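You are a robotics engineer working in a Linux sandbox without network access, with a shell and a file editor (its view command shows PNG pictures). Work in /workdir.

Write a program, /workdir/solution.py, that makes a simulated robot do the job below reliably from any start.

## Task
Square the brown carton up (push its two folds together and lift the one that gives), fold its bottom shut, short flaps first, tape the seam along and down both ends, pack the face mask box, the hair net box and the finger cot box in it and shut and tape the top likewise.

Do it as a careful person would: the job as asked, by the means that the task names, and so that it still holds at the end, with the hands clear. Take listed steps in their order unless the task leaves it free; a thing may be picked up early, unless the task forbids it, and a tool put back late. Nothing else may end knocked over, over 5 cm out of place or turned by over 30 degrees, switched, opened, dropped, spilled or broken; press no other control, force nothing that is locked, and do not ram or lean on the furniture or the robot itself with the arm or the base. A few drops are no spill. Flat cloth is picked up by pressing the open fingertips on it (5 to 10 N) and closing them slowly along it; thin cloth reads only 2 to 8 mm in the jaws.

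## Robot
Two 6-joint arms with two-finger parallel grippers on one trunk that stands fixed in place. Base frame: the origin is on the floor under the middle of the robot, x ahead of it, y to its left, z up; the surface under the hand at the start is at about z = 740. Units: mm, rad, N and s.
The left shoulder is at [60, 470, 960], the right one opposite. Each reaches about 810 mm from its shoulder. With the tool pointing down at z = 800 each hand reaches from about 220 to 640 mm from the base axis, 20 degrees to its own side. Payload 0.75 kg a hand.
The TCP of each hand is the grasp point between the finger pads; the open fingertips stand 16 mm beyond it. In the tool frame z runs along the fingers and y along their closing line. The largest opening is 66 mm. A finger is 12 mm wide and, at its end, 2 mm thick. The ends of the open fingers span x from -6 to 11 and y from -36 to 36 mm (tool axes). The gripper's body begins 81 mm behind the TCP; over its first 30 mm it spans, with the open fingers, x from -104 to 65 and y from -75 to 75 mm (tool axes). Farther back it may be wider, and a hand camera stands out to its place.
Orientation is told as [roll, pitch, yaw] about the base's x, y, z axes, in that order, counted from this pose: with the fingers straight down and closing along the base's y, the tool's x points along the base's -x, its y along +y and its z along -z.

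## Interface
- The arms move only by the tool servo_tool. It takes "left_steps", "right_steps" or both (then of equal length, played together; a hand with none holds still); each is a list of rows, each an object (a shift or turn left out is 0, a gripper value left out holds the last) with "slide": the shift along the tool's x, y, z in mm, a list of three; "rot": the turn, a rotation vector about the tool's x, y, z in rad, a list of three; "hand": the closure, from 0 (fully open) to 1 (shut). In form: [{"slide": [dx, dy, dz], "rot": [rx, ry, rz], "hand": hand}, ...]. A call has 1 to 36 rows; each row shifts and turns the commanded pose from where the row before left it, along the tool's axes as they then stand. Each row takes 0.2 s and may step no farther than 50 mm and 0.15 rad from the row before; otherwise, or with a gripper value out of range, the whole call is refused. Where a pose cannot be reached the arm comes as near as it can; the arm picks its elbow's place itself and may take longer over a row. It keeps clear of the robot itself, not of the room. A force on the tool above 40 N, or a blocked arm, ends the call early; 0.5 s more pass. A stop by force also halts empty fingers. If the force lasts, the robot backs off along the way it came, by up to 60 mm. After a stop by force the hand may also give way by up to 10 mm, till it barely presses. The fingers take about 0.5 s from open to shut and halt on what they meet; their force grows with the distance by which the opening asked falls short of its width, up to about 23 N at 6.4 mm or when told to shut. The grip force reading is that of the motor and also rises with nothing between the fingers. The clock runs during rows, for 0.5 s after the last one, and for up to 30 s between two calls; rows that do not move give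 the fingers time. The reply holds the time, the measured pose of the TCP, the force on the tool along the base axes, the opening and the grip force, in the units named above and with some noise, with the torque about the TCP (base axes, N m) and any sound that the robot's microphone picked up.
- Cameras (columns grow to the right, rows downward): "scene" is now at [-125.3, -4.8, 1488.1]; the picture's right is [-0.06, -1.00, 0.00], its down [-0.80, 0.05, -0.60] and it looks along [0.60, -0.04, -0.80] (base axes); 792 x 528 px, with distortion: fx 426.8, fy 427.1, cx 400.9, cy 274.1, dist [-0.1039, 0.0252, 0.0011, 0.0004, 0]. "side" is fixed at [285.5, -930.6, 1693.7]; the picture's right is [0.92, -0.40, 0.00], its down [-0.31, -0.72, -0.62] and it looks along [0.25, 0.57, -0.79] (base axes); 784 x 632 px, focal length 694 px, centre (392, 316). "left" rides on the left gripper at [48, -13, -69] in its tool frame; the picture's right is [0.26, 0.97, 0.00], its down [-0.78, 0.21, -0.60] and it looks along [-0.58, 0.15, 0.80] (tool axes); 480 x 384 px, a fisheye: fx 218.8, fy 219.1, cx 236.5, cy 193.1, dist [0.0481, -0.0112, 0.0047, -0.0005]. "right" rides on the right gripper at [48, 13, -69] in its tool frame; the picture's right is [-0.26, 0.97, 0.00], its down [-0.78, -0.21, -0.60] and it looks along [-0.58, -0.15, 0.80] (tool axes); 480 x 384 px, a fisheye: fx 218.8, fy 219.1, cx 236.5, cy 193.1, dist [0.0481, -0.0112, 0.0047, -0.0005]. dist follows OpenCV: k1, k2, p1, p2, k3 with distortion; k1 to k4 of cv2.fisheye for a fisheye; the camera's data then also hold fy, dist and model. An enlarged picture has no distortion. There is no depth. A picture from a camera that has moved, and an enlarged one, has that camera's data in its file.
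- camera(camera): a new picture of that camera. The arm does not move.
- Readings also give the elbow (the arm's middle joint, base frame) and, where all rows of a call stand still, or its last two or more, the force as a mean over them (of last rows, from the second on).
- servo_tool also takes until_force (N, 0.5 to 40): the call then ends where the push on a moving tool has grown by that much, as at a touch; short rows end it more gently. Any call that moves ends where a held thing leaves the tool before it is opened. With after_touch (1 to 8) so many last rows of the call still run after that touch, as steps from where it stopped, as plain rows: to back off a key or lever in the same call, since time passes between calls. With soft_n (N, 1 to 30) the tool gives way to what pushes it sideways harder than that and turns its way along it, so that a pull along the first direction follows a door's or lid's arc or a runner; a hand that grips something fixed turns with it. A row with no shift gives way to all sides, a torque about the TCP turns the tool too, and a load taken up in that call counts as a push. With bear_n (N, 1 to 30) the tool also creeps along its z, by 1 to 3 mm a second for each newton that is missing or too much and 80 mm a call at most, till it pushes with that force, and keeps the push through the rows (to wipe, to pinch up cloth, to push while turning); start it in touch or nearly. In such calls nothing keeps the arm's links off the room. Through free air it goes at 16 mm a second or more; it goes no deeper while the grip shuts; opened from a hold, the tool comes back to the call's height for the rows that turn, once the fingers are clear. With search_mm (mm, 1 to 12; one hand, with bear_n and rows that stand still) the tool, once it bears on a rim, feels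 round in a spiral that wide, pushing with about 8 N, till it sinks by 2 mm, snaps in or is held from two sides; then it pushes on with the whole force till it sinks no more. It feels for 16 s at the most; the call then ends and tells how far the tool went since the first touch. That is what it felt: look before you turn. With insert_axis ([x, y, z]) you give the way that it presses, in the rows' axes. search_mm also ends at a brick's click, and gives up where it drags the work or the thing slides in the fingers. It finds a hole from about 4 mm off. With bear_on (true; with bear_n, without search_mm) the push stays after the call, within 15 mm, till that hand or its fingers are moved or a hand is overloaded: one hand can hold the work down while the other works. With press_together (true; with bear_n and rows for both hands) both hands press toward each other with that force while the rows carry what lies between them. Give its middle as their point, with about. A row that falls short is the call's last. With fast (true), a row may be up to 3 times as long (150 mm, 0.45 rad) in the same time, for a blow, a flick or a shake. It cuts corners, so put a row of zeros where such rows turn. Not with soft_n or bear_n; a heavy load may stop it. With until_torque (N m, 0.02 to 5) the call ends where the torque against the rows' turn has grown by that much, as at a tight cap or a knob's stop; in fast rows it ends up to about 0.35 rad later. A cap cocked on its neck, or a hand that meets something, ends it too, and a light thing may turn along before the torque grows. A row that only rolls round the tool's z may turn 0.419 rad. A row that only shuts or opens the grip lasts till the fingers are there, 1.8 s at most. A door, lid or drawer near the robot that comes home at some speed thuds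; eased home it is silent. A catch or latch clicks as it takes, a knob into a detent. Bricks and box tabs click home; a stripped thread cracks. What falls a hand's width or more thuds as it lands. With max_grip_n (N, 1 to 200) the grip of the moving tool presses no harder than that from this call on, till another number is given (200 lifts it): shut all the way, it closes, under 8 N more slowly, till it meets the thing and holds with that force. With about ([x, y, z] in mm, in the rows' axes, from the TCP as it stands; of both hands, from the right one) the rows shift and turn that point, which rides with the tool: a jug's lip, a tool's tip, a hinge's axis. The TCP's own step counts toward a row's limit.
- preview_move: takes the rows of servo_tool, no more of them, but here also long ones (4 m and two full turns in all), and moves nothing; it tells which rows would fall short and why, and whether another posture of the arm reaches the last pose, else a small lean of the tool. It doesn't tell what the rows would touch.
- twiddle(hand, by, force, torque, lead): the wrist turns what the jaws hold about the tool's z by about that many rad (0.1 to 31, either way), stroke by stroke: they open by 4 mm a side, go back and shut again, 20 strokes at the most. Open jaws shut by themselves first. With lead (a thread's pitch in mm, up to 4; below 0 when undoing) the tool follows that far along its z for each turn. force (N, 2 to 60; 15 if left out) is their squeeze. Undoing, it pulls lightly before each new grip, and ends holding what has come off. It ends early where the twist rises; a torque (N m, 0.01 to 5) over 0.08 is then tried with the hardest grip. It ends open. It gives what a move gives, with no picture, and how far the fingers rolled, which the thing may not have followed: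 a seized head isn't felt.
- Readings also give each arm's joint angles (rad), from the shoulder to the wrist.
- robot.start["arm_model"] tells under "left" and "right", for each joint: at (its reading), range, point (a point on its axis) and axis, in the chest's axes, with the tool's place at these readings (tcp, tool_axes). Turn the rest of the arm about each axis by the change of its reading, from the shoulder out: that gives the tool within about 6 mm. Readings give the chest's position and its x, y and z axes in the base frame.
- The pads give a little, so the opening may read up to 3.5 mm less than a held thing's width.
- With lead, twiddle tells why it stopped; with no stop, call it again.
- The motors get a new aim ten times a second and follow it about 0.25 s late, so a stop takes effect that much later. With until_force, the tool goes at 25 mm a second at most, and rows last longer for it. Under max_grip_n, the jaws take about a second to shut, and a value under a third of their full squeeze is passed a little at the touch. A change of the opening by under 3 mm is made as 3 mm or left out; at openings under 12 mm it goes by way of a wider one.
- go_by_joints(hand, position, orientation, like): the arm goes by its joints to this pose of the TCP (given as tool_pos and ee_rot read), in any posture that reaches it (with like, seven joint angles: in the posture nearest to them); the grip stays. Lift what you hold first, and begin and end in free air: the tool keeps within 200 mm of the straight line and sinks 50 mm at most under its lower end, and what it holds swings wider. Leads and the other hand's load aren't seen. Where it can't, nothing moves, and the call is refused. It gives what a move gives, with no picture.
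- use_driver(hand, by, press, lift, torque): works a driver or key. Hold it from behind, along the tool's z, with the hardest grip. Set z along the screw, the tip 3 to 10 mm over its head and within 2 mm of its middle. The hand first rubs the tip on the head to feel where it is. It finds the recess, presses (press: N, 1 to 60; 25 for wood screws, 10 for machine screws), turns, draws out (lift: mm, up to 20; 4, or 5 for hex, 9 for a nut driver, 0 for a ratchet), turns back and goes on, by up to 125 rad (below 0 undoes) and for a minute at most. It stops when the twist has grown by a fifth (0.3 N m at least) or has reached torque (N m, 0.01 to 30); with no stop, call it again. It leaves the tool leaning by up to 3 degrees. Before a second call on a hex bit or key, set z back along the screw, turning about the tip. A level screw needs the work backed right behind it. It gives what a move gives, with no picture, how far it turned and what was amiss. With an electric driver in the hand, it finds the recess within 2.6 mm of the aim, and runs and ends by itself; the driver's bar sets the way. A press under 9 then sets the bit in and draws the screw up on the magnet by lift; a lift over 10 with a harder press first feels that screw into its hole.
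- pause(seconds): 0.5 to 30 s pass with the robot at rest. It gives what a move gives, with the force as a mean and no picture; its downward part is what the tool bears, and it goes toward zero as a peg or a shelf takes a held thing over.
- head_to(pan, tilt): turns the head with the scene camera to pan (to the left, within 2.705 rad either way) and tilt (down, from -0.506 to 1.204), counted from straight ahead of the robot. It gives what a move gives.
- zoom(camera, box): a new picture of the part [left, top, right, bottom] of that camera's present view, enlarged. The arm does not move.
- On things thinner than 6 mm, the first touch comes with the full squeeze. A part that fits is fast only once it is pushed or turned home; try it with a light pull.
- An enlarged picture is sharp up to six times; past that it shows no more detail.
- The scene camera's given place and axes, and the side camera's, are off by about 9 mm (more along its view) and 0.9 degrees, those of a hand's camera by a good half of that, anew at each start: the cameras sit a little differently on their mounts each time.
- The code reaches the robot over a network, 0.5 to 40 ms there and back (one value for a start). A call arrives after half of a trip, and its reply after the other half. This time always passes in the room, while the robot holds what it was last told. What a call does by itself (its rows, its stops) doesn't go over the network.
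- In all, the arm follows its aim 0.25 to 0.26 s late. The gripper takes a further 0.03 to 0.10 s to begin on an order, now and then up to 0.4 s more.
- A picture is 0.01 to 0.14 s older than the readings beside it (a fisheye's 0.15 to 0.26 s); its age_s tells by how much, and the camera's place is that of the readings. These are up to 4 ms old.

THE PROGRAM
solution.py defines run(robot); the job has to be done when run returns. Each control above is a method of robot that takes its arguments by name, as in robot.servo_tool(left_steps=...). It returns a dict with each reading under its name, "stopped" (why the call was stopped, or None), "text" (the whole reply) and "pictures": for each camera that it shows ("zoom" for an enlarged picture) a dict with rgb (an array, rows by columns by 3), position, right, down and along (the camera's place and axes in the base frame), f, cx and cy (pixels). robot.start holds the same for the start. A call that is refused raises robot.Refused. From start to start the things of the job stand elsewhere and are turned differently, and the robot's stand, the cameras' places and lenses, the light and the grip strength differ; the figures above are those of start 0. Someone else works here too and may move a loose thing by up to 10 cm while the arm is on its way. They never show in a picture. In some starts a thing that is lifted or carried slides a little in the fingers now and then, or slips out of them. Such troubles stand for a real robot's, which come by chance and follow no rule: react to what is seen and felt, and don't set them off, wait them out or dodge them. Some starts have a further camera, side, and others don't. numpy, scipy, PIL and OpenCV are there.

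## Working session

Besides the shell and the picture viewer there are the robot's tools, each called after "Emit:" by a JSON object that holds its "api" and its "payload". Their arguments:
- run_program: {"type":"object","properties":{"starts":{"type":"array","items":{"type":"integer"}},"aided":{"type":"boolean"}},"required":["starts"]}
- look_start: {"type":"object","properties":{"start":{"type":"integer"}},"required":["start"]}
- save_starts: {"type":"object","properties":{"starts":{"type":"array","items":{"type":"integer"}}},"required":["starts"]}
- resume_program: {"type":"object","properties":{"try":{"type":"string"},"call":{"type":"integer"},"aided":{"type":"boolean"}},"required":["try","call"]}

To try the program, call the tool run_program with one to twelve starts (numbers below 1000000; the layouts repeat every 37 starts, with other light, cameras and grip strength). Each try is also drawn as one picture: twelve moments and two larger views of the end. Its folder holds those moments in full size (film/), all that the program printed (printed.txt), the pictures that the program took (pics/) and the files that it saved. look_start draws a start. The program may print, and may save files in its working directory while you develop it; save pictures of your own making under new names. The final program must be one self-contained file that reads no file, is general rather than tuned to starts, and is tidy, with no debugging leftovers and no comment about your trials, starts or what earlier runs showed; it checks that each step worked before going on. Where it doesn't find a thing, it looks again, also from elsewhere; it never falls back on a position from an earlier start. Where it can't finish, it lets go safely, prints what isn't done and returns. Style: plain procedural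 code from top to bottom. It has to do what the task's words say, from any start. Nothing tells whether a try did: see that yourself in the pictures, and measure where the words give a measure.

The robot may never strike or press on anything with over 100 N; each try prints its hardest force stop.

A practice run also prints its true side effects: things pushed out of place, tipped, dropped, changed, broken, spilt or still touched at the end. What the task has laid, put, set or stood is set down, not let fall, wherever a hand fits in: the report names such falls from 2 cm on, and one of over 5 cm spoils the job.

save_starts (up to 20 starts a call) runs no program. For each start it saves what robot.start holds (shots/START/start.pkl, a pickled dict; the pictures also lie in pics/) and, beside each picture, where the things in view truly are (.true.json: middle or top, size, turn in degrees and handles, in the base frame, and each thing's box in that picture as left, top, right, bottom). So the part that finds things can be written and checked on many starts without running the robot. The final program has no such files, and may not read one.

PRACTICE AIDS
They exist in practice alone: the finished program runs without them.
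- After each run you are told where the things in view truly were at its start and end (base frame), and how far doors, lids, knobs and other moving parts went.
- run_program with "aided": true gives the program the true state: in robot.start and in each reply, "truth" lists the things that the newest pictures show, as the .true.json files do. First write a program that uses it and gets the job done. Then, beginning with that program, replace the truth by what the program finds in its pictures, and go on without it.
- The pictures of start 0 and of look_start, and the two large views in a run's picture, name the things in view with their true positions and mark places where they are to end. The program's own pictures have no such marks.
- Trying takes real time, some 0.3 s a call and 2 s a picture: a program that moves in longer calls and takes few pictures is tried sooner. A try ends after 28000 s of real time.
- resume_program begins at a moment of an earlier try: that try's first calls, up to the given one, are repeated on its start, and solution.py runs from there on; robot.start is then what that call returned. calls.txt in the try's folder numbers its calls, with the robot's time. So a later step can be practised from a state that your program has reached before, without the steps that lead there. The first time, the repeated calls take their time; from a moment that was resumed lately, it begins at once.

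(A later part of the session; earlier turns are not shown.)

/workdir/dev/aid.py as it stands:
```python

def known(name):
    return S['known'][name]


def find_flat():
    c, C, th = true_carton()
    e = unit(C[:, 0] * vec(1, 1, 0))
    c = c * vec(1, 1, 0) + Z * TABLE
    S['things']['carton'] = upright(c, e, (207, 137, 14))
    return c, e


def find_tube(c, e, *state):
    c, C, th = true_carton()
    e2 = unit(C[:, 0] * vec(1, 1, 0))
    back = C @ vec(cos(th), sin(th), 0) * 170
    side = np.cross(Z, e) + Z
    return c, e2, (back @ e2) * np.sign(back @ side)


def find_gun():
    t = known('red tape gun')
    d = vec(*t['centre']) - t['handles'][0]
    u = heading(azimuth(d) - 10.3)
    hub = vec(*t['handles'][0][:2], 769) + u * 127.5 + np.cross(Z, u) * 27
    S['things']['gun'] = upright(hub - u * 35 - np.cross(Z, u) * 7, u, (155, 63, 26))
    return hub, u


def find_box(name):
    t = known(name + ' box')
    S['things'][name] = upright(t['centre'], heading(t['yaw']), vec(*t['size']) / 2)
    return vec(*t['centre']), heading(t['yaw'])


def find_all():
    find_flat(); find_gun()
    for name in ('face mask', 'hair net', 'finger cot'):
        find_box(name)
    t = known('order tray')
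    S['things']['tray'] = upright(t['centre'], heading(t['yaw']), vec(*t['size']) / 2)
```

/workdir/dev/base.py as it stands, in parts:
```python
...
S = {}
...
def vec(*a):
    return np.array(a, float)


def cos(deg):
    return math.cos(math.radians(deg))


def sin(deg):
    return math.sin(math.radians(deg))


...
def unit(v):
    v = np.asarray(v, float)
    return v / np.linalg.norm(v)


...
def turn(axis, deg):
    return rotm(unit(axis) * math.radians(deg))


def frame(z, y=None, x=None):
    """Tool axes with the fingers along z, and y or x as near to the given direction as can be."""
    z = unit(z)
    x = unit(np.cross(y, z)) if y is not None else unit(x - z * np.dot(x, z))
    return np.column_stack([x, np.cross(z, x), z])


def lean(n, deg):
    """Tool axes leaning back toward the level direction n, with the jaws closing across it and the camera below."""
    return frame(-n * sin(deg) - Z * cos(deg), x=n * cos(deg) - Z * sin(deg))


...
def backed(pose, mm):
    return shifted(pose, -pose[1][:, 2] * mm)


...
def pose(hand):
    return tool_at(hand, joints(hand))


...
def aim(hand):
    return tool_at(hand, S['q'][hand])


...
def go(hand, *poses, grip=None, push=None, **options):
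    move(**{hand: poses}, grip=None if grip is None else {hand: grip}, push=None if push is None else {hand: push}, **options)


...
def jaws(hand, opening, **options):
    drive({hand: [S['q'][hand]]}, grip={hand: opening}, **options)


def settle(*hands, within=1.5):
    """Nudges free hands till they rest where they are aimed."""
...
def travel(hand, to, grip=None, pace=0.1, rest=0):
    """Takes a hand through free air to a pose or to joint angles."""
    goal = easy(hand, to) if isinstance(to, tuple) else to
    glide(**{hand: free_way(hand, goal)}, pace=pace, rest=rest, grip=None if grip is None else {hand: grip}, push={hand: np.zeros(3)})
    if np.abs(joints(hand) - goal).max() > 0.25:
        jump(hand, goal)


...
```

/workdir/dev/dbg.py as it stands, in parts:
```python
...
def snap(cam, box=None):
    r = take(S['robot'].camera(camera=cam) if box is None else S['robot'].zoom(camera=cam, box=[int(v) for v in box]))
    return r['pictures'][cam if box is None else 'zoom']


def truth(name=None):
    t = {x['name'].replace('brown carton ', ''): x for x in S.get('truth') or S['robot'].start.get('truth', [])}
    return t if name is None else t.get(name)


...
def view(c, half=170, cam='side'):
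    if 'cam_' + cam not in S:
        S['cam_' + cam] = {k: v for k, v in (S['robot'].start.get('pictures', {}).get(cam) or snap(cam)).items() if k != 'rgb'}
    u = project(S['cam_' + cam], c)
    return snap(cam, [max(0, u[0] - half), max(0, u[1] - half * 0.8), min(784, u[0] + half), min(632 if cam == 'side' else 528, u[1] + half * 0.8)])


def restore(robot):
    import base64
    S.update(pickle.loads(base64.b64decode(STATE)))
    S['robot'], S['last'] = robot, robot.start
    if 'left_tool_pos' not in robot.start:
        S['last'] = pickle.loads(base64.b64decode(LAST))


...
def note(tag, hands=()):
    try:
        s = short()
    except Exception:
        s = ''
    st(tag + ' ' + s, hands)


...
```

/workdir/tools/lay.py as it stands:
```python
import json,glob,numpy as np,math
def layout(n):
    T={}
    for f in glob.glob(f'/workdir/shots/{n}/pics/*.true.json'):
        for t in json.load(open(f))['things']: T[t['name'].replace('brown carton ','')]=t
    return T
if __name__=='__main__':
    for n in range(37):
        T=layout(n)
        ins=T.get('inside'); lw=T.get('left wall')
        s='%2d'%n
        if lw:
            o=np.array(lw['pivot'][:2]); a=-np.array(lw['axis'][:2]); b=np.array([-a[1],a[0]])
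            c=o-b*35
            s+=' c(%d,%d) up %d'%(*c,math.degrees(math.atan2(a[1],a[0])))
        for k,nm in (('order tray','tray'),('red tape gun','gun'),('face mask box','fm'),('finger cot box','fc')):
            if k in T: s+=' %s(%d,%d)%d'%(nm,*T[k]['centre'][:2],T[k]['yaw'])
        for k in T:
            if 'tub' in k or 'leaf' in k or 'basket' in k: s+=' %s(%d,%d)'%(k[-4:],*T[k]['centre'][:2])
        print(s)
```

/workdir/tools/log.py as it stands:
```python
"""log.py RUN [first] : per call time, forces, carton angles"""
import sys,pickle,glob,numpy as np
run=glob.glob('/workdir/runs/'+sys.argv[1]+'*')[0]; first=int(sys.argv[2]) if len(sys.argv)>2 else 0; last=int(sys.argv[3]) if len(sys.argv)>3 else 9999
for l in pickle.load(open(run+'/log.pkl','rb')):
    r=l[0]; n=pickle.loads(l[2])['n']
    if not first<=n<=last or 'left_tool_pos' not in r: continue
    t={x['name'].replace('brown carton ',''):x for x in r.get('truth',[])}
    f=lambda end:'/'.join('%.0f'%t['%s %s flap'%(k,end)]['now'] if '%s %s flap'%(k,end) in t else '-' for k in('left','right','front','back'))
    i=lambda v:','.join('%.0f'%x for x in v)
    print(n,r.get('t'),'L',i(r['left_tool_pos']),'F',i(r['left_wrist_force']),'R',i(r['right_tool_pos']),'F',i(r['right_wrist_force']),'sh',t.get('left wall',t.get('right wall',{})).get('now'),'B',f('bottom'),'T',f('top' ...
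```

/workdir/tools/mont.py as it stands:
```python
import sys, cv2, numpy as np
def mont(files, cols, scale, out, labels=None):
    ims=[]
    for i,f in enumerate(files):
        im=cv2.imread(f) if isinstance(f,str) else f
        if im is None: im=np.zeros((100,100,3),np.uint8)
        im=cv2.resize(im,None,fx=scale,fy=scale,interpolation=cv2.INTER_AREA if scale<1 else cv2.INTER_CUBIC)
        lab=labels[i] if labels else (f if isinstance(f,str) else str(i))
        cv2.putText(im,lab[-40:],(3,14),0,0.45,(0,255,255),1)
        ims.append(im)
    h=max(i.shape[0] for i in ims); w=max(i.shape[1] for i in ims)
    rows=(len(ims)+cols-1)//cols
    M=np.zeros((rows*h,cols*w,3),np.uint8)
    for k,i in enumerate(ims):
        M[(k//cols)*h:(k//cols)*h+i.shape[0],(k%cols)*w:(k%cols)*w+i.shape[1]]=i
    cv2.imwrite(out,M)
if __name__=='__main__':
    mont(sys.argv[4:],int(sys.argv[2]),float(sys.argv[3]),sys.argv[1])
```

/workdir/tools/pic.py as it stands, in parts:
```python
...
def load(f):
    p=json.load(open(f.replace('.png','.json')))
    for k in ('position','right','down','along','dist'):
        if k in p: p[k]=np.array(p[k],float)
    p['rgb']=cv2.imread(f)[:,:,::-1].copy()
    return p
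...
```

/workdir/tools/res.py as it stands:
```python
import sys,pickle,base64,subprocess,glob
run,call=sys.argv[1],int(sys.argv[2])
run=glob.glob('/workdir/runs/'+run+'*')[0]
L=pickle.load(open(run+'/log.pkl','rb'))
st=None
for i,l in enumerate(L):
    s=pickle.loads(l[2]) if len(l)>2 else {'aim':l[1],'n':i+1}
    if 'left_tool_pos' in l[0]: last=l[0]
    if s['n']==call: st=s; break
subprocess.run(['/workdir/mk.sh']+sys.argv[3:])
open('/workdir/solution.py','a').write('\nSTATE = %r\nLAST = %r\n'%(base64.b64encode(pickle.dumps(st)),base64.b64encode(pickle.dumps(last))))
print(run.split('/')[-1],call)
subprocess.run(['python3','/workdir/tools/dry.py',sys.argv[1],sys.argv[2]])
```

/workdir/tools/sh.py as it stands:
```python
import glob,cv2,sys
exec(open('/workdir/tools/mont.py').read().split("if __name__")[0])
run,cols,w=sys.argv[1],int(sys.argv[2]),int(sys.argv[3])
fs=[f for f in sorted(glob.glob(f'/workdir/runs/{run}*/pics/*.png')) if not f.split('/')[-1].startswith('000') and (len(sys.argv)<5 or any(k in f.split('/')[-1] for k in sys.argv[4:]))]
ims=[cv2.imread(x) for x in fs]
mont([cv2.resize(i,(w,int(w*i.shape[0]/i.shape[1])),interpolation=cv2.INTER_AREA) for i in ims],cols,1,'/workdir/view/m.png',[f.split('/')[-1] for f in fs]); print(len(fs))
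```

Emit:
{"api": "resume_program", "payload": {"try": "runs/061_start11", "call": 59, "aided": true}}

```text
start 11: the program ran to its end; ended at 187 s after 60 calls; force stops 0; side effects: carton back bottom is still touched; carton front bottom is still touched; picture: runs/063_start11/film.png
truly, at the start (base frame, mm): brown carton middle [353.0, -135.0, 742.0], turned -90.0 degrees; face mask box middle [528.0, 151.0, 765.0], turned -90.0 degrees; brown carton inside top [308.0, -135.0, 828.0], turned -90.0 degrees; hair net box middle [440.0, 151.0, 763.0], turned -90.0 degrees; finger cot box middle [354.0, 151.0, 761.0], turned -90.0 degrees; order tray middle [440.0, 151.0, 745.0], turned -90.0 degrees; brown carton back wall middle [353.0, -305.0, 752.0], turned to 178.0 degrees (shut 90.0, open 0.0); brown carton left wall middle [353.0, -100.0, 749.0], turned to 2.0 degrees (shut 90.0, open 0.0); brown carton back top flap middle [447.0, -305.0, 752.0], turned to 0.0 degrees (shut 90.0, open 0.0); brown carton back bottom flap middle [259.0, -305.0, 752.0], turned to 0.0 degrees (shut 90.0, open 0.0); brown carton right wall middle [353.0, -340.0, 745.0], turned to 2.0 degrees (shut 90.0, open 0.0); brown carton front top flap middle [447.0, -135.0, 742.0], turned to 0.0 degrees (shut 90.0, open 0.0); brown carton front bottom flap middle [259.0, -135.0, 742.0], turned to 0.0 degrees (shut 90.0, open 0.0); brown carton left top flap middle [443.0, -100.0, 749.0], turned to 0.0 degrees (shut 90.0, open 0.0); brown carton left bottom flap middle [263.0, -100.0, 749.0], turned to 0.0 degrees (shut 90.0, open 0.0); brown carton right top flap middle [443.0, -340.0, 745.0], turned to -0.0 degrees (shut 90.0, open 0.0)
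truly, at the end (base frame, mm): brown carton middle [301.0, -245.0, 876.0], turned -67.0 degrees; face mask box middle [528.0, 151.0, 765.0], turned -90.0 degrees; brown carton inside top [381.0, -211.0, 921.0], turned -67.0 degrees; hair net box middle [440.0, 151.0, 763.0], turned -90.0 degrees; finger cot box middle [354.0, 151.0, 761.0], turned -90.0 degrees; brown carton left bottom flap middle [349.0, -142.0, 923.0], turned to 90.0 degrees (shut 90.0, open 0.0); brown carton back bottom flap middle [423.0, -199.0, 927.0], turned to 90.3 degrees (shut 90.0, open 0.0); brown carton left wall middle [334.0, -102.0, 876.0], turned to 87.8 degrees (shut 90.0, open 0.0); brown carton right bottom flap middle [415.0, -285.0, 923.0], turned to 90.0 degrees (shut 90.0, open 0.0); brown carton front bottom flap middle [341.0, -228.0, 927.0], turned to 90.3 degrees (shut 90.0, open 0.0); brown carton back wall middle [463.0, -182.0, 876.0], turned to 92.2 degrees (shut 90.0, open 0.0); brown carton right wall middle [430.0, -325.0, 876.0], turned to 87.8 degrees (shut 90.0, open 0.0); brown carton left top flap middle [334.0, -102.0, 787.0], turned to 0.0 degrees (shut 90.0, open 0.0); brown carton back top flap middle [464.0, -182.0, 783.0], turned to -1.4 degrees (shut 90.0, open 0.0); brown carton front top flap middle [302.0, -244.0, 783.0], turned to 2.0 degrees (shut 90.0, open 0.0); brown carton right top flap middle [430.0, -325.0, 787.0], turned to -0.0 degrees (shut 90.0, open 0.0)
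truly, parts that move: brown carton back wall turns from 90 (shut) to 0 (open) degrees: 178 at the start, 92.2 to 178 on the way, 92.2 at the end; brown carton left wall turns from 90 (shut) to 0 (open) degrees: 2 at the start, 2 to 87.8 on the way, 87.8 at the end; brown carton back top flap turns from 90 (shut) to 0 (open) degrees: 0 at the start, -1.4 to 0.9 on the way, -1.4 at the end; brown carton back bottom flap turns from 90 (shut) to 0 (open) degrees: 0 at the start, -0.9 to 90.3 on the way, 90.3 at the end; brown carton right wall turns from 90 (shut) to 0 (open) degrees: 2 at the start, 2 to 87.8 on the way, 87.8 at the end; brown carton front top flap turns from 90 (shut) to 0 (open) degrees: 0 at the start, -0.4 to 2 on the way, 2 at the end; brown carton front bottom flap turns from 90 (shut) to 0 (open) degrees: 0 at the start, -1.2 to 90.3 on the way, 90.3 at the end; brown carton left top flap turns from 90 (shut) to 0 (open) degrees: 0 at the start, 0 to 0 on the way, 0 at the end
65 pinched c[384 -208 877] yaw-66 sh86 B39/-0/-0/0 T0/-0/0/0 | l p[274 -180 1005] e[-1 1 2] r0.3 F[-1 5 1] w2
67 right 20 c[384 -208 877] yaw-66 sh86 B39/13/-0/0 T0/-0/0/0 | r p[386 -331 1000] e[3 -4 -2] r0.5 F[8 -3 1] w0
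68 right 50 c[383 -207 876] yaw-66 sh87 B39/43/-0/-0 T0/-0/0/0 | r p[373 -300 987] e[4 -6 0] r0.8 F[4 -4 3] w0
69 right 80 c[382 -206 876] yaw-66 sh88 B39/76/0/-0 T0/-0/0/0 | r p[365 -280 957] e[4 -4 2] r0.5 F[3 -2 5] w0
70 right 108 c[382 -206 876] yaw-66 sh88 B39/109/0/-0 T0/-0/0/0 | r p[364 -278 923] e[3 -3 2] r0.7 F[2 0 6] w0
78 back c[383 -208 876] yaw-67 sh87 B39/55/0/-1 T0/-0/1/0 | r p[486 -228 997] e[0 1 -4] r0.4 F[8 5 2] w2
82 left c[384 -211 877] yaw-67 sh88 B99/55/-1/-0 T0/-0/1/0 | l p[345 -141 936] e[1 1 -1] r0.2 F[0 -2 6] w16
84 cage c[385 -211 876] yaw-67 sh88 B102/92/-1/-0 T0/-0/0/1 | r p[476 -231 940] e[0 1 3] r0.6 F[2 0 10] w31
85 tilt c[382 -212 876] yaw-67 sh88 B103/105/-1/38 T0/-0/2/-1 | r p[473 -233 932] e[1 2 7] r6.6 F[1 1 7] w28
87 off c[382 -212 876] yaw-67 sh88 B83/106/-1/38 T0/-0/2/-1
93 nip c[383 -212 876] yaw-67 sh88 B84/107/-1/40 T0/-0/1/-1 | l p[377 -86 977] e[1 1 3] r0.6 F[-4 7 2] w3
95 out c[384 -212 877] yaw-67 sh88 B84/105/-1/40 T0/-0/1/-0
96 rolled c[384 -214 878] yaw-67 sh88 B88/89/-1/74 T0/-0/-0/-0 | l p[357 -96 947] e[-1 -1 7] r1.1 F[0 -1 3] w3
104 on c[384 -213 876] yaw-67 sh88 B89/90/-1/78 T0/-0/1/-0 | r p[422 -218 957] e[1 1 3] r0.4 F[2 3 12] w40
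107 down c[383 -213 876] yaw-66 sh88 B90/90/-1/90 T0/-0/1/-0 | r p[420 -219 946] e[0 1 0] r0.2 F[4 2 14] w40
112 front 10 c[384 -213 876] yaw-66 sh88 B90/90/10/90 T0/-0/0/1
113 front 30 c[385 -212 876] yaw-67 sh88 B90/90/23/90 T0/-0/-0/1
114 front 50 c[385 -212 876] yaw-67 sh88 B90/90/50/90 T0/-0/-0/1
115 front 70 c[385 -212 876] yaw-67 sh88 B90/90/75/90 T0/-0/-0/1
116 front 90 c[384 -213 876] yaw-67 sh88 B90/90/90/90 T0/-0/0/0
117 straddle c[384 -213 876] yaw-67 sh88 B90/90/90/90 T0/-0/0/0 | l p[359 -129 947] e[3 1 6] r1.0 F[2 -5 18] w60
118 away c[382 -213 876] yaw-67 sh88 B90/90/90/90 T0/-0/2/-1
```

```bash
cd /workdir; for i in 25 26 27 28 29; do echo "== e$i"; cat dev/e$i.py; done; python3 tools/log.py 063 116 120; python3 - <<'E'
import pickle
s=pickle.load(open('/workdir/shots/11/start.pkl','rb'))
import json,glob
for f in glob.glob('/workdir/shots/11/pics/*.true.json'):
    for t in json.load(open(f))['things']:
        if 'gun' in t['name'] or 'tape' in t['name']: print(f,t)
E
python3 tools/lay.py | head -40
```

```text
== e25

def test(robot):
    restore(robot)
    c, C, th = true_carton()
    e = unit(C[:, 0] * vec(1, 1, 0)); a = np.cross(Z, e)
    c = c - (e * cos(th) + a * sin(th)) * 85 + a * 85
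    def spot(n, phi, r, off):
        H = c + n * 121.75 + Z * 47 if abs(n @ e) > 0.5 else c + n * 86.75 + Z * 51
        return H + (Z * cos(phi) - n * sin(phi)) * r + (n * cos(phi) + Z * sin(phi)) * off
    def lean(n, g):
        return frame(-n * sin(g) - Z * cos(g), x=n)
    def front(phi, off):
        return tip(spot(-a, phi, 64, off) + a * 31 - e * 72, lean(-e, 50))
    go('left', front(0, 6), step=10)
    for top in (10, 30, 50, 70, 90):
        go('left', *[front(f, 2) for f in (top - 10, top)], step=8, rest=1, push=(a * cos(top) - Z * sin(top)) * 6.5); st('front %d ' % top + short(), ['left'])
    go('left', front(90, 2), rest=2, push=-Z * 16); st('straddle ' + short(), ['left'])
    p, R = aim('right')
    go('right', (p + Z * 60, R), step=10, rest=1, push=Z * 0); st('R away ' + short())
    view(c + Z * 80, 130)
    TH = 72
    S['RG'] = RG = frame(vec(cos(TH), 0, -sin(TH)), y=Y)
    S['PG'] = PG = vec(-120 + 16 * cos(TH), -27, -10 * sin(TH))
    g = vec(406.5, -540, 769) + PG
    go('right', (vec(380, -380, 1020), R))
    q = easy('right', (g + 120 * Z, RG)); print(q.round(2)); glide(right=[q], grip={'right': 60})
    go('right', (g + 45 * Z, RG), rest=2); settle('right')
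    go('right', (g, RG), step=10, rest=2); settle('right'); jaws('right', 0); st('grip %s' % (in_hand(),), ['right'])
    S['load']['right'] = (0.45, RG.T @ -PG)
    go('right', (g + 40 * Z, RG), step=8, rest=2); st('lift %s' % (in_hand(),), ['right'])
    go('right', (g + 200 * Z + X * 60, RG), step=15, rest=2); st('lift %s' % (in_hand(),), ['right'])
    view(vec(400, -550, 850), 150)
    print(short())
== e26

def test(robot):
    restore(robot)
    c, e, a = stand()
    print(in_hand(True), in_hand()); S['load']['right'] = (0.45, S['RG'].T @ -S['PG'])
    t = -e
    top = c[2] + 52.75
    at = lambda s, h, lam: held(c * vec(1, 1, 0) + t * s + Z * (top + h), gunframe(t, lam))
    p, R = aim('right')
    go('right', (p + Z * 100 + Y * 60, R))
    q = arm_joints('right', *at(-185, -35, 3), vec(0, 0, 0, 0, 9, 0)); print(S['q']['right'].round(2), q.round(2))
    glide(right=[q], pace=0.06, rest=2); view(c + e * 150 + Z * 80, 170); print(in_hand(True)); 
    go('right', at(-160, -45, 3), step=10, rest=2); settle('right'); st('near %s' % (in_hand(),), ['right'])
    look = lambda tag, s=-120: (view(c + t * s + Z * 45, 75), st('%s %s %s' % (tag, roller(), short()[:22]), ['right']))
    look('near')
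    go('right', at(-135.5, -45, 3), step=5, rest=2, push=t * 4); look('wall')
    go('right', at(-135.5, -10, 3), step=6, rest=2); look('up')
    go('right', *[at(-123.5 - 12 * cos(k), 12 * sin(k), 3) for k in (0, 45, 90)], step=5, rest=2, push=-Z * 5); look('edge')
    go('right', at(-40, 12, 3), step=8, rest=2); look('top', -80)
== e27

def test(robot):
    restore(robot)
    c, e, a = stand()
    t = -e
    top = c[2] + 52.75
    at = lambda s, h, lam: held(c * vec(1, 1, 0) + t * s + Z * (top + h), gunframe(t, lam))
    def look(tag, s=-120):
        view(c + t * s + Z * 60, 60, 'scene'); view(c + t * s + Z * 45, 90); st('%s %s %s %s' % (tag, roller(), in_hand(), short()[:18]), ['right'])
    look('start')
    go('right', at(-135.5, 25, 3), step=5, rest=2, push=t * 2); look('high')
    go('right', at(-112, 25, 3), step=5, rest=2); look('over')
    go('right', at(-105, 12, 3), step=5, rest=2, push=t * 3 - Z * 4); look('down')
    go('right', at(-30, 12, 3), step=6, rest=2); look('top', -80)
== e28

def test(robot):
    restore(robot)
    c, e, a = stand()
    t = -e
    top = c[2] + 52.75
    at = lambda s, h, lam: held(c * vec(1, 1, 0) + t * s + Z * (top + h), gunframe(t, lam))
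    def look(tag, s=-20):
        view(c + t * s + Z * 70, 90, 'scene'); st('%s %s %s' % (tag, roller(), short()[:44]), ['right'])
    go('right', at(20, 12, 3), step=6, rest=2); look('more')
    p, R = aim('left')
    go('left', (p, R), rest=2, push=Z * 0); go('left', (p + Z * 15, R), step=5, rest=2); look('L up')
    go('left', (p + Z * 80 + t * 150, R), rest=2); look('L away')
    go('right', at(20, 30, 3), step=5, rest=2, push=Z * 0); look('lift 18')
    go('right', at(40, 70, 3), step=5, rest=2); look('lift 58')
    go('right', at(60, 100, 3), step=5, rest=2); look('lift 88')
== e29

def test(robot):
    restore(robot)
    c, e, a = stand()
    t = -e
    top = c[2] + 52.75
    S['point'] = {'right': S['RG'].T @ (ROLLER - S['PG'])}
    at = lambda s, h, lam: held(c * vec(1, 1, 0) + t * s + Z * (top + h), gunframe(t, lam))
    def look(tag, s=-120):
        st('%s %s %s T%s' % (tag, in_hand()[2:], short()[:18], S['last']['right_ft_torque']), ['right'])
    go('right', at(-145, -25, 25), step=8, rest=2); view(c + Z * 30 - t * 150, 100, 'scene'); look('free')
    for d in (5, 15, 22, 29, 36, 43):
        go('right', at(-135.5 + d, -25, 25), step=4, rest=2); look('d%d' % d)
    go('right', at(-135.5 + 43, -60, 25), step=4, rest=2); look('down')
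    go('right', at(-135.5 + 43, -10, 25), step=4, rest=2); look('up')
    go('right', at(-160, -5, 25), step=8, rest=2); look('off')
    go('right', at(-150, 50, -20), step=8, rest=2); look('off')
    view(c + Z * 30 - t * 100, 100)
116 183.8 L 354,-135,948 F -0,-1,10 R 422,-220,945 F 3,2,13 sh 87.8 B 90/90/90/90 T 0/-0/0/0
117 184.9 L 354,-134,948 F 2,-5,18 R 422,-220,945 F 3,1,12 sh 87.8 B 90/90/90/90 T 0/-0/0/0
118 186.6 L 354,-134,948 F 2,-4,21 R 421,-221,1000 F 0,-0,-3 sh 87.8 B 90/90/90/90 T 0/-0/2/-1
 0 c(403,-170) up 0 tray(429,228)-106 fm(514,204)-106 fc(346,251)-106
 1 c(445,-295) up 48 tray(411,92)-126 gun(376,-584)-19 fm(482,40)-126 fc(342,143)-126
 2 c(448,-132) up 4 tray(526,223)-104 fm(611,201)-104 fc(443,243)-104
 3 c(267,-209) up 4 tray(384,213)109 gun(320,-487)25 fm(300,184)109 fc(465,241)109
 4 c(537,-287) up 1 gun(506,-617)26 fm(609,122)-93 fc(435,132)-93
 5 c(485,-332) up -18 tray(480,58)93 fm(392,54)93 fc(566,62)93
 6 c(383,-255) up 11 tray(431,139)66 gun(423,-578)-11 fm(350,175)66 fc(509,104)66
 7 c(353,-270) up 0 tray(447,94)-101 fm(533,77)-101 fc(363,110)-101
 8 c(409,-192) up -5 tray(484,133)-93 gun(437,-490)0 fm(572,128)-93 fc(398,138)-93
 9 c(353,-220) up 0 tray(340,183)87 gun(373,-550)0 fm(252,187)87 fc(426,179)87
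10 c(488,-332) up 50 gun(448,-650)9 fm(378,15)95 fc(551,29)95
11 c(353,-220) up 0 tray(440,151)-90 fm(528,151)-90 fc(354,151)-90
12 c(530,-280) up -12 tray(544,95)110 fm(462,65)110 fc(625,125)110
13 c(484,-249) up 21 tray(387,162)-100 fm(474,146)-100 fc(303,178)-100
14 c(444,-213) up 0 tray(460,156)106 fm(375,132)106 fc(542,180)106
15 c(473,-201) up 11 tray(478,209)-91 fm(566,208)-91 fc(392,211)-91
16 c(426,-270) up 28 tray(387,93)-106 gun(427,-616)10 fm(472,68)-106 fc(305,117)-106
17 c(411,-346) up 15 tray(458,43)-177 gun(418,-667)20 fm(463,-45)-177 fc(453,129)-177
18 c(425,-205) up 12 tray(465,177)84 gun(450,-474)6 fm(378,185)84 fc(551,168)84
19 c(475,-279) up -9 tray(566,99)-57 fm(640,147)-57 fc(494,53)-57
20 c(353,-220) up 0 tray(471,169)96 gun(373,-550)0 fm(383,160)96 fc(557,178)96
21 c(442,-142) up -7 tray(564,178)86 fm(477,184)86 fc(650,173)86
22 c(353,-220) up 0 tray(406,176)-107 fm(490,151)-107 fc(324,201)-107
23 c(484,-270) up 5 tray(496,90)89 gun(454,-550)8 fm(408,92)89 fc(582,89)89
24 c(446,-243) up 2 tray(536,151)107 gun(398,-526)22 fm(452,124)107 fc(618,176)107
25 c(411,-71) up 99 tray(354,261)99 fm(268,247)99 fc(439,276)99
26 c(435,-217) up 17 tray(513,108)94 gun(395,-500)-11 fm(426,102)94 fc(599,115)94
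27 c(432,-238) up 34 tray(402,151)66 fm(321,186)66 fc(480,116)66
28 c(447,-206) up 12 fm(440,201)90 fc(614,200)90
29 c(328,-139) up -11 tray(333,229)91 fm(245,227)91 fc(419,230)91
30 c(360,-148) up 2 fm(477,194)120 fc(628,281)120
31 c(362,-297) up -26 tray(435,84)-76 fm(520,105)-76 fc(351,64)-76
32 c(320,-265) up -10 tray(445,96)-98 gun(350,-552)-6 fm(532,84)-98 fc(360,108)-98
33 c(503,-270) up 0 tray(503,75)-90 gun(523,-600)0 fm(591,75)-90 fc(417,75)-90
34 c(373,-258) up -1 fm(592,65)-86 fc(419,54)-86
35 c(356,-150) up 17 tray(288,247)1 fm(287,335)1 fc(289,161)1
36 c(353,-270) up 0 tray(484,126)75 gun(373,-600)0 fm(399,149)75 fc(567,104)75  tub(822,-280)
```

```bash
cd /workdir; python3 tools/sh.py 063 2 640; ls runs/063_start11/pics runs/057*/pics runs/053*/pics
```

```text
2
runs/053_start11/pics:
216_zoom.json
216_zoom.png
217_scene.json
217_scene.png
218_zoom.json
218_zoom.png
219_zoom.json
219_zoom.png
221_zoom.json
221_zoom.png
222_zoom.json
222_zoom.png
224_zoom.json
224_zoom.png
225_zoom.json
225_zoom.png
227_zoom.json
227_zoom.png
228_zoom.json
228_zoom.png
230_zoom.json
230_zoom.png
231_zoom.json
231_zoom.png

runs/057_start11/pics:
213_zoom.json
213_zoom.png
215_scene.json
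215_scene.png
216_zoom.json
216_zoom.png
228_zoom.json
228_zoom.png

runs/063_start11/pics:
113_zoom.json
113_zoom.png
149_zoom.json
149_zoom.png
```

View /workdir/view/m.png

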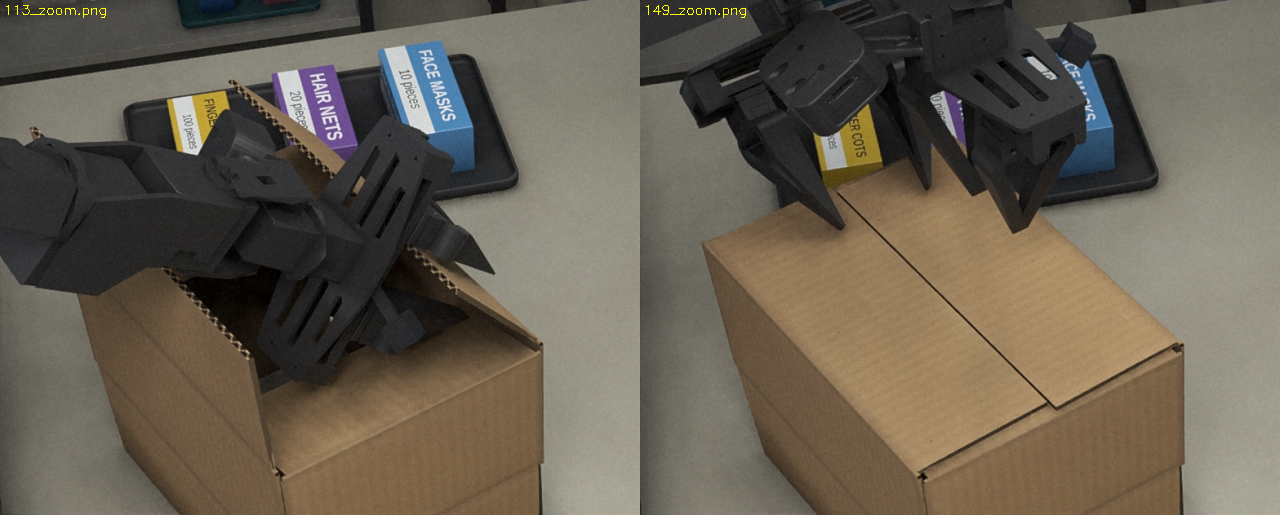

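```bash
cd /workdir; python3 - <<'E'
import cv2,glob
fs=['runs/053_start11/pics/221_zoom.png','runs/053_start11/pics/231_zoom.png','runs/057_start11/pics/216_zoom.png','runs/057_start11/pics/228_zoom.png']
exec(open('/workdir/tools/mont.py').read().split("if __name__")[0])
ims=[cv2.imread(x) for x in fs]
mont([cv2.resize(i,(600,480),interpolation=cv2.INTER_AREA) for i in ims],2,1,'/workdir/view/m2.png',fs)
E
```

```text
(no output)
```

View /workdir/view/m2.png

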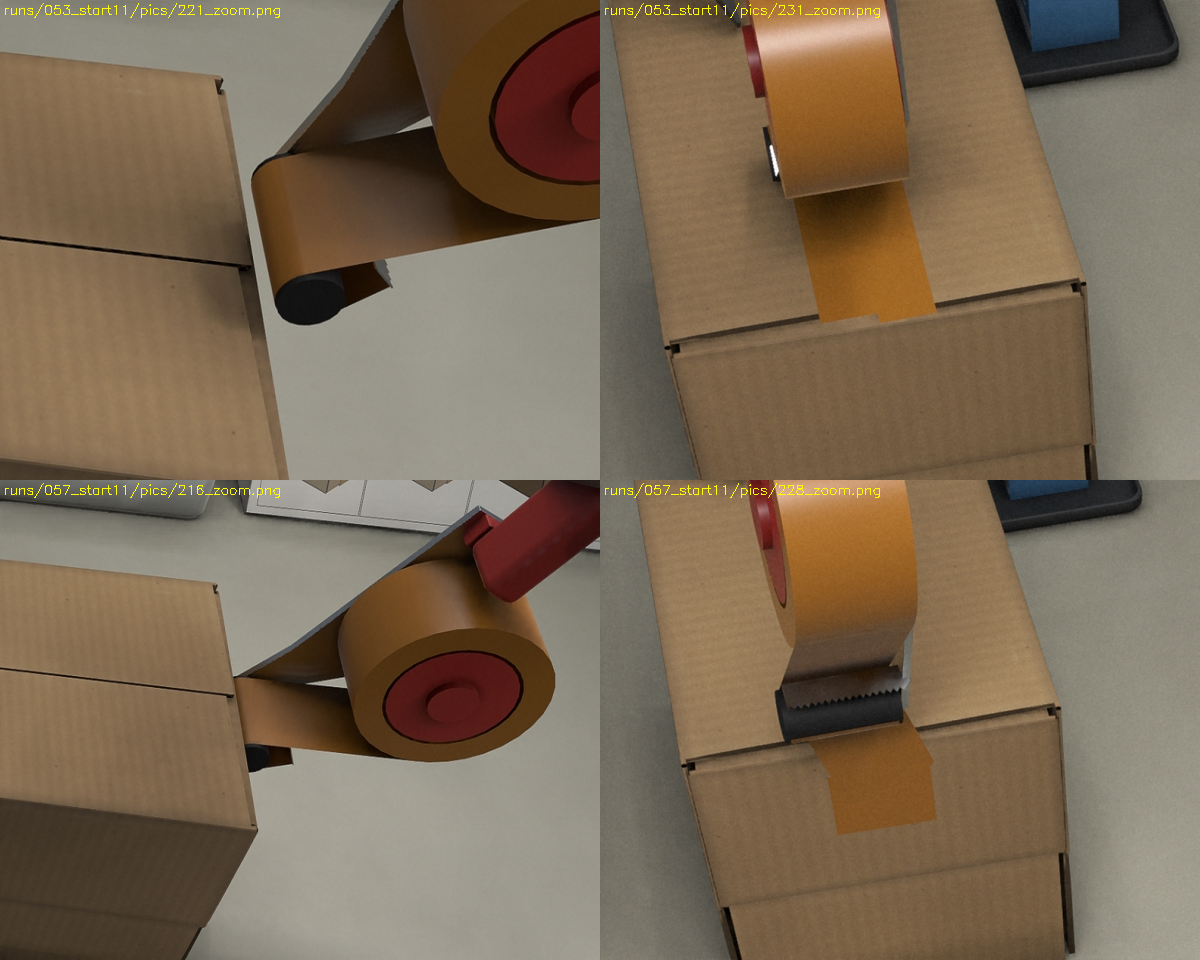

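```bash
cd /workdir; python3 - <<'E'
import json,glob
for n in (9,33,23):
  for f in glob.glob(f'/workdir/shots/{n}/pics/*.true.json'):
    for t in json.load(open(f))['things']:
        if 'gun' in t['name']: print(n,f[-22:],t)
import pickle
L=pickle.load(open('runs/057_start11/log.pkl','rb'))
print([t for t in L[-3][0]['truth'] if 'gun' in t['name']])
L=pickle.load(open('runs/063_start11/log.pkl','rb'))
print([t for t in L[-1][0]['truth'] if 'gun' in t['name']], pickle.loads(L[-1][2])['known']['red tape gun'])
print(L[-2][0]['text'][:900])
E
```

```text
9 ics/000_side.true.json {'name': 'red tape gun', 'centre': [373.0, -550.0, 769.0], 'size': [307.0, 125.0, 58.0], 'yaw': 0.0, 'tilt': 0, 'foot_top_z': [740.0, 798.0], 'handles': [[279.0, -567.0, 769.0]], 'box': [517, 195, 647, 301]}
9 cs/000_scene.true.json {'name': 'red tape gun', 'centre': [373.0, -550.0, 769.0], 'size': [307.0, 125.0, 58.0], 'yaw': 0.0, 'tilt': 0, 'foot_top_z': [740.0, 798.0], 'handles': [[279.0, -567.0, 769.0]], 'box': [488, 184, 561, 281]}
9 cs/000_right.true.json {'name': 'red tape gun', 'centre': [373.0, -550.0, 769.0], 'size': [307.0, 125.0, 58.0], 'yaw': 0.0, 'tilt': 0, 'foot_top_z': [740.0, 798.0], 'handles': [[279.0, -567.0, 769.0]], 'box': [11, 100, 116, 224]}
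9 ics/000_left.true.json {'name': 'red tape gun', 'centre': [373.0, -550.0, 769.0], 'size': [307.0, 125.0, 58.0], 'yaw': 0.0, 'tilt': 0, 'foot_top_z': [740.0, 798.0], 'handles': [[279.0, -567.0, 769.0]], 'box': [-23, 74, 21, 154]}
33 ics/000_side.true.json {'name': 'red tape gun', 'centre': [523.0, -600.0, 769.0], 'size': [307.0, 125.0, 58.0], 'yaw': 0.0, 'tilt': 0, 'foot_top_z': [740.0, 798.0], 'handles': [[429.0, -617.0, 769.0]], 'box': [383, 191, 467, 257]}
33 cs/000_scene.true.json {'name': 'red tape gun', 'centre': [523.0, -600.0, 769.0], 'size': [307.0, 125.0, 58.0], 'yaw': 0.0, 'tilt': 0, 'foot_top_z': [740.0, 798.0], 'handles': [[429.0, -617.0, 769.0]], 'box': [634, 321, 717, 434]}
33 cs/000_right.true.json {'name': 'red tape gun', 'centre': [523.0, -600.0, 769.0], 'size': [307.0, 125.0, 58.0], 'yaw': 0.0, 'tilt': 0, 'foot_top_z': [740.0, 798.0], 'handles': [[429.0, -617.0, 769.0]], 'box': [65, 120, 140, 198]}
33 ics/000_left.true.json {'name': 'red tape gun', 'centre': [523.0, -600.0, 769.0], 'size': [307.0, 125.0, 58.0], 'yaw': 0.0, 'tilt': 0, 'foot_top_z': [740.0, 798.0], 'handles': [[429.0, -617.0, 769.0]], 'box': [-23, 83, 23, 160]}
23 ics/000_side.true.json {'name': 'red tape gun', 'centre': [454.0, -550.0, 769.0], 'size': [307.0, 125.0, 58.0], 'yaw': 8.0, 'tilt': 0, 'foot_top_z': [740.0, 798.0], 'handles': [[364.0, -581.0, 769.0]], 'box': [224, 358, 443, 471]}
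23 cs/000_scene.true.json {'name': 'red tape gun', 'centre': [454.0, -550.0, 769.0], 'size': [307.0, 125.0, 58.0], 'yaw': 8.0, 'tilt': 0, 'foot_top_z': [740.0, 798.0], 'handles': [[364.0, -581.0, 769.0]], 'box': [553, 285, 645, 393]}
23 cs/000_right.true.json {'name': 'red tape gun', 'centre': [454.0, -550.0, 769.0], 'size': [307.0, 125.0, 58.0], 'yaw': 8.0, 'tilt': 0, 'foot_top_z': [740.0, 798.0], 'handles': [[364.0, -581.0, 769.0]], 'box': [63, 87, 171, 205]}
23 ics/000_left.true.json {'name': 'red tape gun', 'centre': [454.0, -550.0, 769.0], 'size': [307.0, 125.0, 58.0], 'yaw': 8.0, 'tilt': 0, 'foot_top_z': [740.0, 798.0], 'handles': [[364.0, -581.0, 769.0]], 'box': [-22, 94, 10, 144]}
[{'name': 'red tape gun', 'centre': [366.0, -410.0, 1029.0], 'size': [307.0, 125.0, 58.0], 'yaw': 95.0, 'tilt': 90, 'foot_top_z': [863.0, 1194.0], 'handles': [[368.0, -423.0, 1123.0]]}]
[] {'name': 'red tape gun', 'centre': [373.0, -550.0, 769.0], 'size': [307.0, 125.0, 58.0], 'yaw': 0.0, 'tilt': 0, 'foot_top_z': [740.0, 798.0], 'handles': [[279.0, -567.0, 769.0]]}
t: 186.6
left_tool_pos: [354.0, -134.1, 947.8]
left_ee_rot: [0.108, -0.907, -1.286]
left_wrist_force: [1.8, -3.7, 20.6]
left_ft_torque: [0.09, -0.2, 0.01]
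left_grip_width: 59.7
left_grasp_force: 0.1
left_joint angles: [1.108, 0.649, 0.0, 1.237, 0.096, 0.346, -0.201]
left_elbow: [161.8, 265.1, 1163.0]
right_tool_pos: [420.6, -220.7, 1000.2]
right_ee_rot: [0.015, -0.009, -2.806]
right_wrist_force: [0.2, -0.5, -3.2]
right_ft_torque: [0.01, -0.06, 0.0]
right_grip_width: 39.6
right_grasp_force: 0.1
right_joint angles: [0.611, 0.29, 0.0, 1.384, -0.014, 1.482, -2.866]
right_elbow: [177.1, -387.9, 1229.7]
right joints allow a turn about the tool's z of: [5.934, -0.175]
chest position: [-0.2, -0.1, 960.2]
chest axes: [[1.0, 0.0, 0.0002], [0.0, 1.0, -0.0001], [-0.0002, 0.0001, 1.0]]
head pan, tilt: [0.113, 0.815]
```

```bash
cd /workdir; cat >> dev/aid.py <<'E'


def find_held_gun():
    if 'DRY' in globals():
        return
    snap('scene')
    t = truth('red tape gun')
    p, R = pose('right')
    d = unit(vec(*t['centre']) - t['handles'][0])
    w = unit(np.cross(d, R[:, 1]))
    u = turn(w, -10.25) @ d
    G = np.column_stack([u, np.cross(w, u), w])
    hub = (vec(*t['centre']) + t['handles'][0]) / 2 + G @ vec(80.5, 18.5, 0)
    hold_gun(R.T @ (hub - p), R.T @ G)
    print('gun', gun_state())


def gun_state():
    o, M = S['gun']
    return 'th%.0f psi%.0f tcp%s' % (math.degrees(math.atan2(-M[0, 0], M[2, 0])), math.degrees(math.asin(M[1, 0])), (-M.T @ o).round())
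E
cat > dev/s3.py <<'E'

# ---------------------------------------------------------------- the tape gun

ROLLER, HANDLE, BALANCE = vec(105, -57, 0), vec(-116, -27, 0), vec(-60, -12, 0)
GUN = vec((0, 0, 0, 62), (60, -40, 0, 36), (105, -50, 0, 30), (-70, -27, 0, 20))


def hold_gun(hub, axes):
    """Notes where the gun is in the right hand's own frame."""
    S['gun'] = hub, axes
    S['load']['right'], S['point']['right'] = (0.45, hub + axes @ BALANCE), hub + axes @ ROLLER
    S['held']['right'] = np.column_stack([hub + GUN[:, :3] @ axes.T, GUN[:, 3]])


def gripped_at(deg):
    """The gun's place in the hand when the fingers stand at that angle to its handle."""
    axes = lean(-X, 0).T @ np.eye(3) if False else frame(vec(cos(deg), 0, -sin(deg)), y=Y).T
    return -axes @ HANDLE, axes


def over_gun(hub, u, dip, deg):
    """The hand's pose when the gun, gripped at deg, points down by dip with its nose where it lay."""
    v = np.cross(Z, u)
    G = turn(v, dip) @ np.column_stack([u, v, Z])
    nose = vec(117, 0, -29)
    return hub + u * 117 - Z * 29 - u * dip * 1.2 + G @ (HANDLE - nose), G @ gripped_at(deg)[1].T


def take_gun(hub, u):
    """Lifts the gun by its handle so lightly that it swings nose down, then grips it hard."""
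    at = over_gun(hub, u, 0, 72)
    travel('right', backed(at, 90), grip=56)
    go('right', backed(at, 45))
    settle('right')
    go('right', at, step=10, rest=1)
    settle('right')
    jaws('right', 0, max_grip_n=8); note('gripped', ['right'])
    del S['things']['gun']
    for dip in (15, 30, 45, 60, 75):
        hold_gun(*gripped_at(72 - dip * 1.15))
        go('right', over_gun(hub, u, dip, 72 - dip * 1.15), step=12); find_held_gun()
    p, R = aim('right')
    go('right', (p + Z * 50, R), step=12); find_held_gun()
    go('right', (p + Z * 50, lean(-u, 50)), spin=0.06, rest=2); find_held_gun()
    jaws('right', 0, max_grip_n=200); note('hard', ['right']); find_held_gun()
E
sed -i 's/axes = lean(-X, 0).T @ np.eye(3) if False else frame/axes = frame/' dev/s3.py
cat > dev/t2.py <<'E'

def test(robot):
    restore(robot)
    hub, u = find_gun()
    take_gun(hub, u)
    view(aim('right')[0] - Z * 100, 130)
E
python3 - <<'E'
import sys; sys.path.insert(0,'/workdir')
exec(open('/workdir/dev/base.py').read())
print(lean(-X,0).round(2)); print(frame(vec(0,0,-1),y=Y).round(2)); print(lean(-X,50).round(2))
E
python3 tools/res.py 063 118 dev/aid.py dev/s1.py dev/s2.py dev/s3.py dev/t2.py
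```

```text
[[-1.  0.  0.]
 [-0.  1.  0.]
 [ 0.  0. -1.]]
[[-1.  0.  0.]
 [ 0.  1.  0.]
 [ 0.  0. -1.]]
[[-0.64  0.    0.77]
 [ 0.    1.    0.  ]
 [-0.77  0.   -0.64]]
dry ok 14 calls 23 s
063_start11 118
```

Emit:
{"api": "resume_program", "payload": {"try": "runs/063_start11", "call": 118, "aided": true}}

```text
start 11: the program ran to its end; ended at 214 s after 22 calls; force stops 0; side effects: carton back bottom is still touched; carton front bottom is still touched; tape gun is still touched; picture: runs/064_start11/film.png
truly, at the start (base frame, mm): brown carton middle [353.0, -135.0, 742.0], turned -90.0 degrees; face mask box middle [528.0, 151.0, 765.0], turned -90.0 degrees; brown carton inside top [308.0, -135.0, 828.0], turned -90.0 degrees; hair net box middle [440.0, 151.0, 763.0], turned -90.0 degrees; finger cot box middle [354.0, 151.0, 761.0], turned -90.0 degrees; order tray middle [440.0, 151.0, 745.0], turned -90.0 degrees; brown carton back wall middle [353.0, -305.0, 752.0], turned to 178.0 degrees (shut 90.0, open 0.0); brown carton left wall middle [353.0, -100.0, 749.0], turned to 2.0 degrees (shut 90.0, open 0.0); brown carton back top flap middle [447.0, -305.0, 752.0], turned to 0.0 degrees (shut 90.0, open 0.0); brown carton back bottom flap middle [259.0, -305.0, 752.0], turned to 0.0 degrees (shut 90.0, open 0.0); brown carton right wall middle [353.0, -340.0, 745.0], turned to 2.0 degrees (shut 90.0, open 0.0); brown carton front top flap middle [447.0, -135.0, 742.0], turned to 0.0 degrees (shut 90.0, open 0.0); brown carton front bottom flap middle [259.0, -135.0, 742.0], turned to 0.0 degrees (shut 90.0, open 0.0); brown carton left top flap middle [443.0, -100.0, 749.0], turned to 0.0 degrees (shut 90.0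, open 0.0); brown carton left bottom flap middle [263.0, -100.0, 749.0], turned to 0.0 degrees (shut 90.0, open 0.0); brown carton right top flap middle [443.0, -340.0, 745.0], turned to -0.0 degrees (shut 90.0, open 0.0)
truly, at the end (base frame, mm): brown carton middle [301.0, -245.0, 876.0], turned -67.0 degrees; face mask box middle [528.0, 151.0, 765.0], turned -90.0 degrees; brown carton inside top [381.0, -211.0, 921.0], turned -67.0 degrees; hair net box middle [440.0, 151.0, 763.0], turned -90.0 degrees; finger cot box middle [354.0, 151.0, 761.0], turned -90.0 degrees; brown carton left bottom flap middle [349.0, -142.0, 923.0], turned to 90.0 degrees (shut 90.0, open 0.0); brown carton left wall middle [334.0, -102.0, 876.0], turned to 87.8 degrees (shut 90.0, open 0.0); brown carton back bottom flap middle [423.0, -199.0, 927.0], turned to 90.3 degrees (shut 90.0, open 0.0); brown carton front bottom flap middle [341.0, -228.0, 927.0], turned to 90.3 degrees (shut 90.0, open 0.0); red tape gun middle [421.0, -552.0, 923.0], turned 13.0 degrees; brown carton back wall middle [463.0, -182.0, 876.0], turned to 92.2 degrees (shut 90.0, open 0.0); brown carton left top flap middle [334.0, -102.0, 787.0], turned to 0.0 degrees (shut 90.0, open 0.0); brown carton right bottom flap middle [415.0, -285.0, 923.0], turned to 90.0 degrees (shut 90.0, open 0.0); brown carton back top flap middle [464.0, -182.0, 783.0], turned to -1.4 degrees (shut 90.0, open 0.0); brown carton front top flap middle [302.0, -244.0, 783.0], turned to 2.0 degrees (shut 90.0, open 0.0); brown carton right wall middle [430.0, -325.0, 876.0], turned to 87.8 degrees (shut 90.0, open 0.0)
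truly, parts that move: brown carton back wall turns from 90 (shut) to 0 (open) degrees: 178 at the start, 92.2 to 178 on the way, 92.2 at the end; brown carton left wall turns from 90 (shut) to 0 (open) degrees: 2 at the start, 2 to 87.8 on the way, 87.8 at the end; brown carton back top flap turns from 90 (shut) to 0 (open) degrees: 0 at the start, -1.4 to 0.9 on the way, -1.4 at the end; brown carton back bottom flap turns from 90 (shut) to 0 (open) degrees: 0 at the start, -0.9 to 90.3 on the way, 90.3 at the end; brown carton right wall turns from 90 (shut) to 0 (open) degrees: 2 at the start, 2 to 87.8 on the way, 87.8 at the end; brown carton front top flap turns from 90 (shut) to 0 (open) degrees: 0 at the start, -0.4 to 2 on the way, 2 at the end; brown carton front bottom flap turns from 90 (shut) to 0 (open) degrees: 0 at the start, -1.2 to 90.3 on the way, 90.3 at the end; brown carton left top flap turns from 90 (shut) to 0 (open) degrees: 0 at the start, 0 to 0 on the way, 0 at the end
123 gripped c[382 -214 876] yaw-67 sh88 B90/90/90/90 T0/-/2/-1 | r p[293 -567 769] e[2 0 0] r0.4 F[-3 1 2] w22
gun th55 psi0 tcp[-118.  -26.    0.]
gun th38 psi0 tcp[-122.  -25.   -1.]
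gun th22 psi1 tcp[-125.  -25.   -3.]
gun th7 psi0 tcp[-127.  -25.   -5.]
gun th-6 psi0 tcp[-129.  -26.   -7.]
gun th-34 psi1 tcp[-132.  -24.  -13.]
gun th-48 psi1 tcp[-132.  -24.  -15.]
138 hard c[382 -214 876] yaw-67 sh88 B90/90/90/90 T0/-/2/-1 | r p[402 -567 1021] e[1 0 -2] r0.4 F[4 0 -3] w22
gun th-48 psi0 tcp[-132.  -25.  -15.]
```

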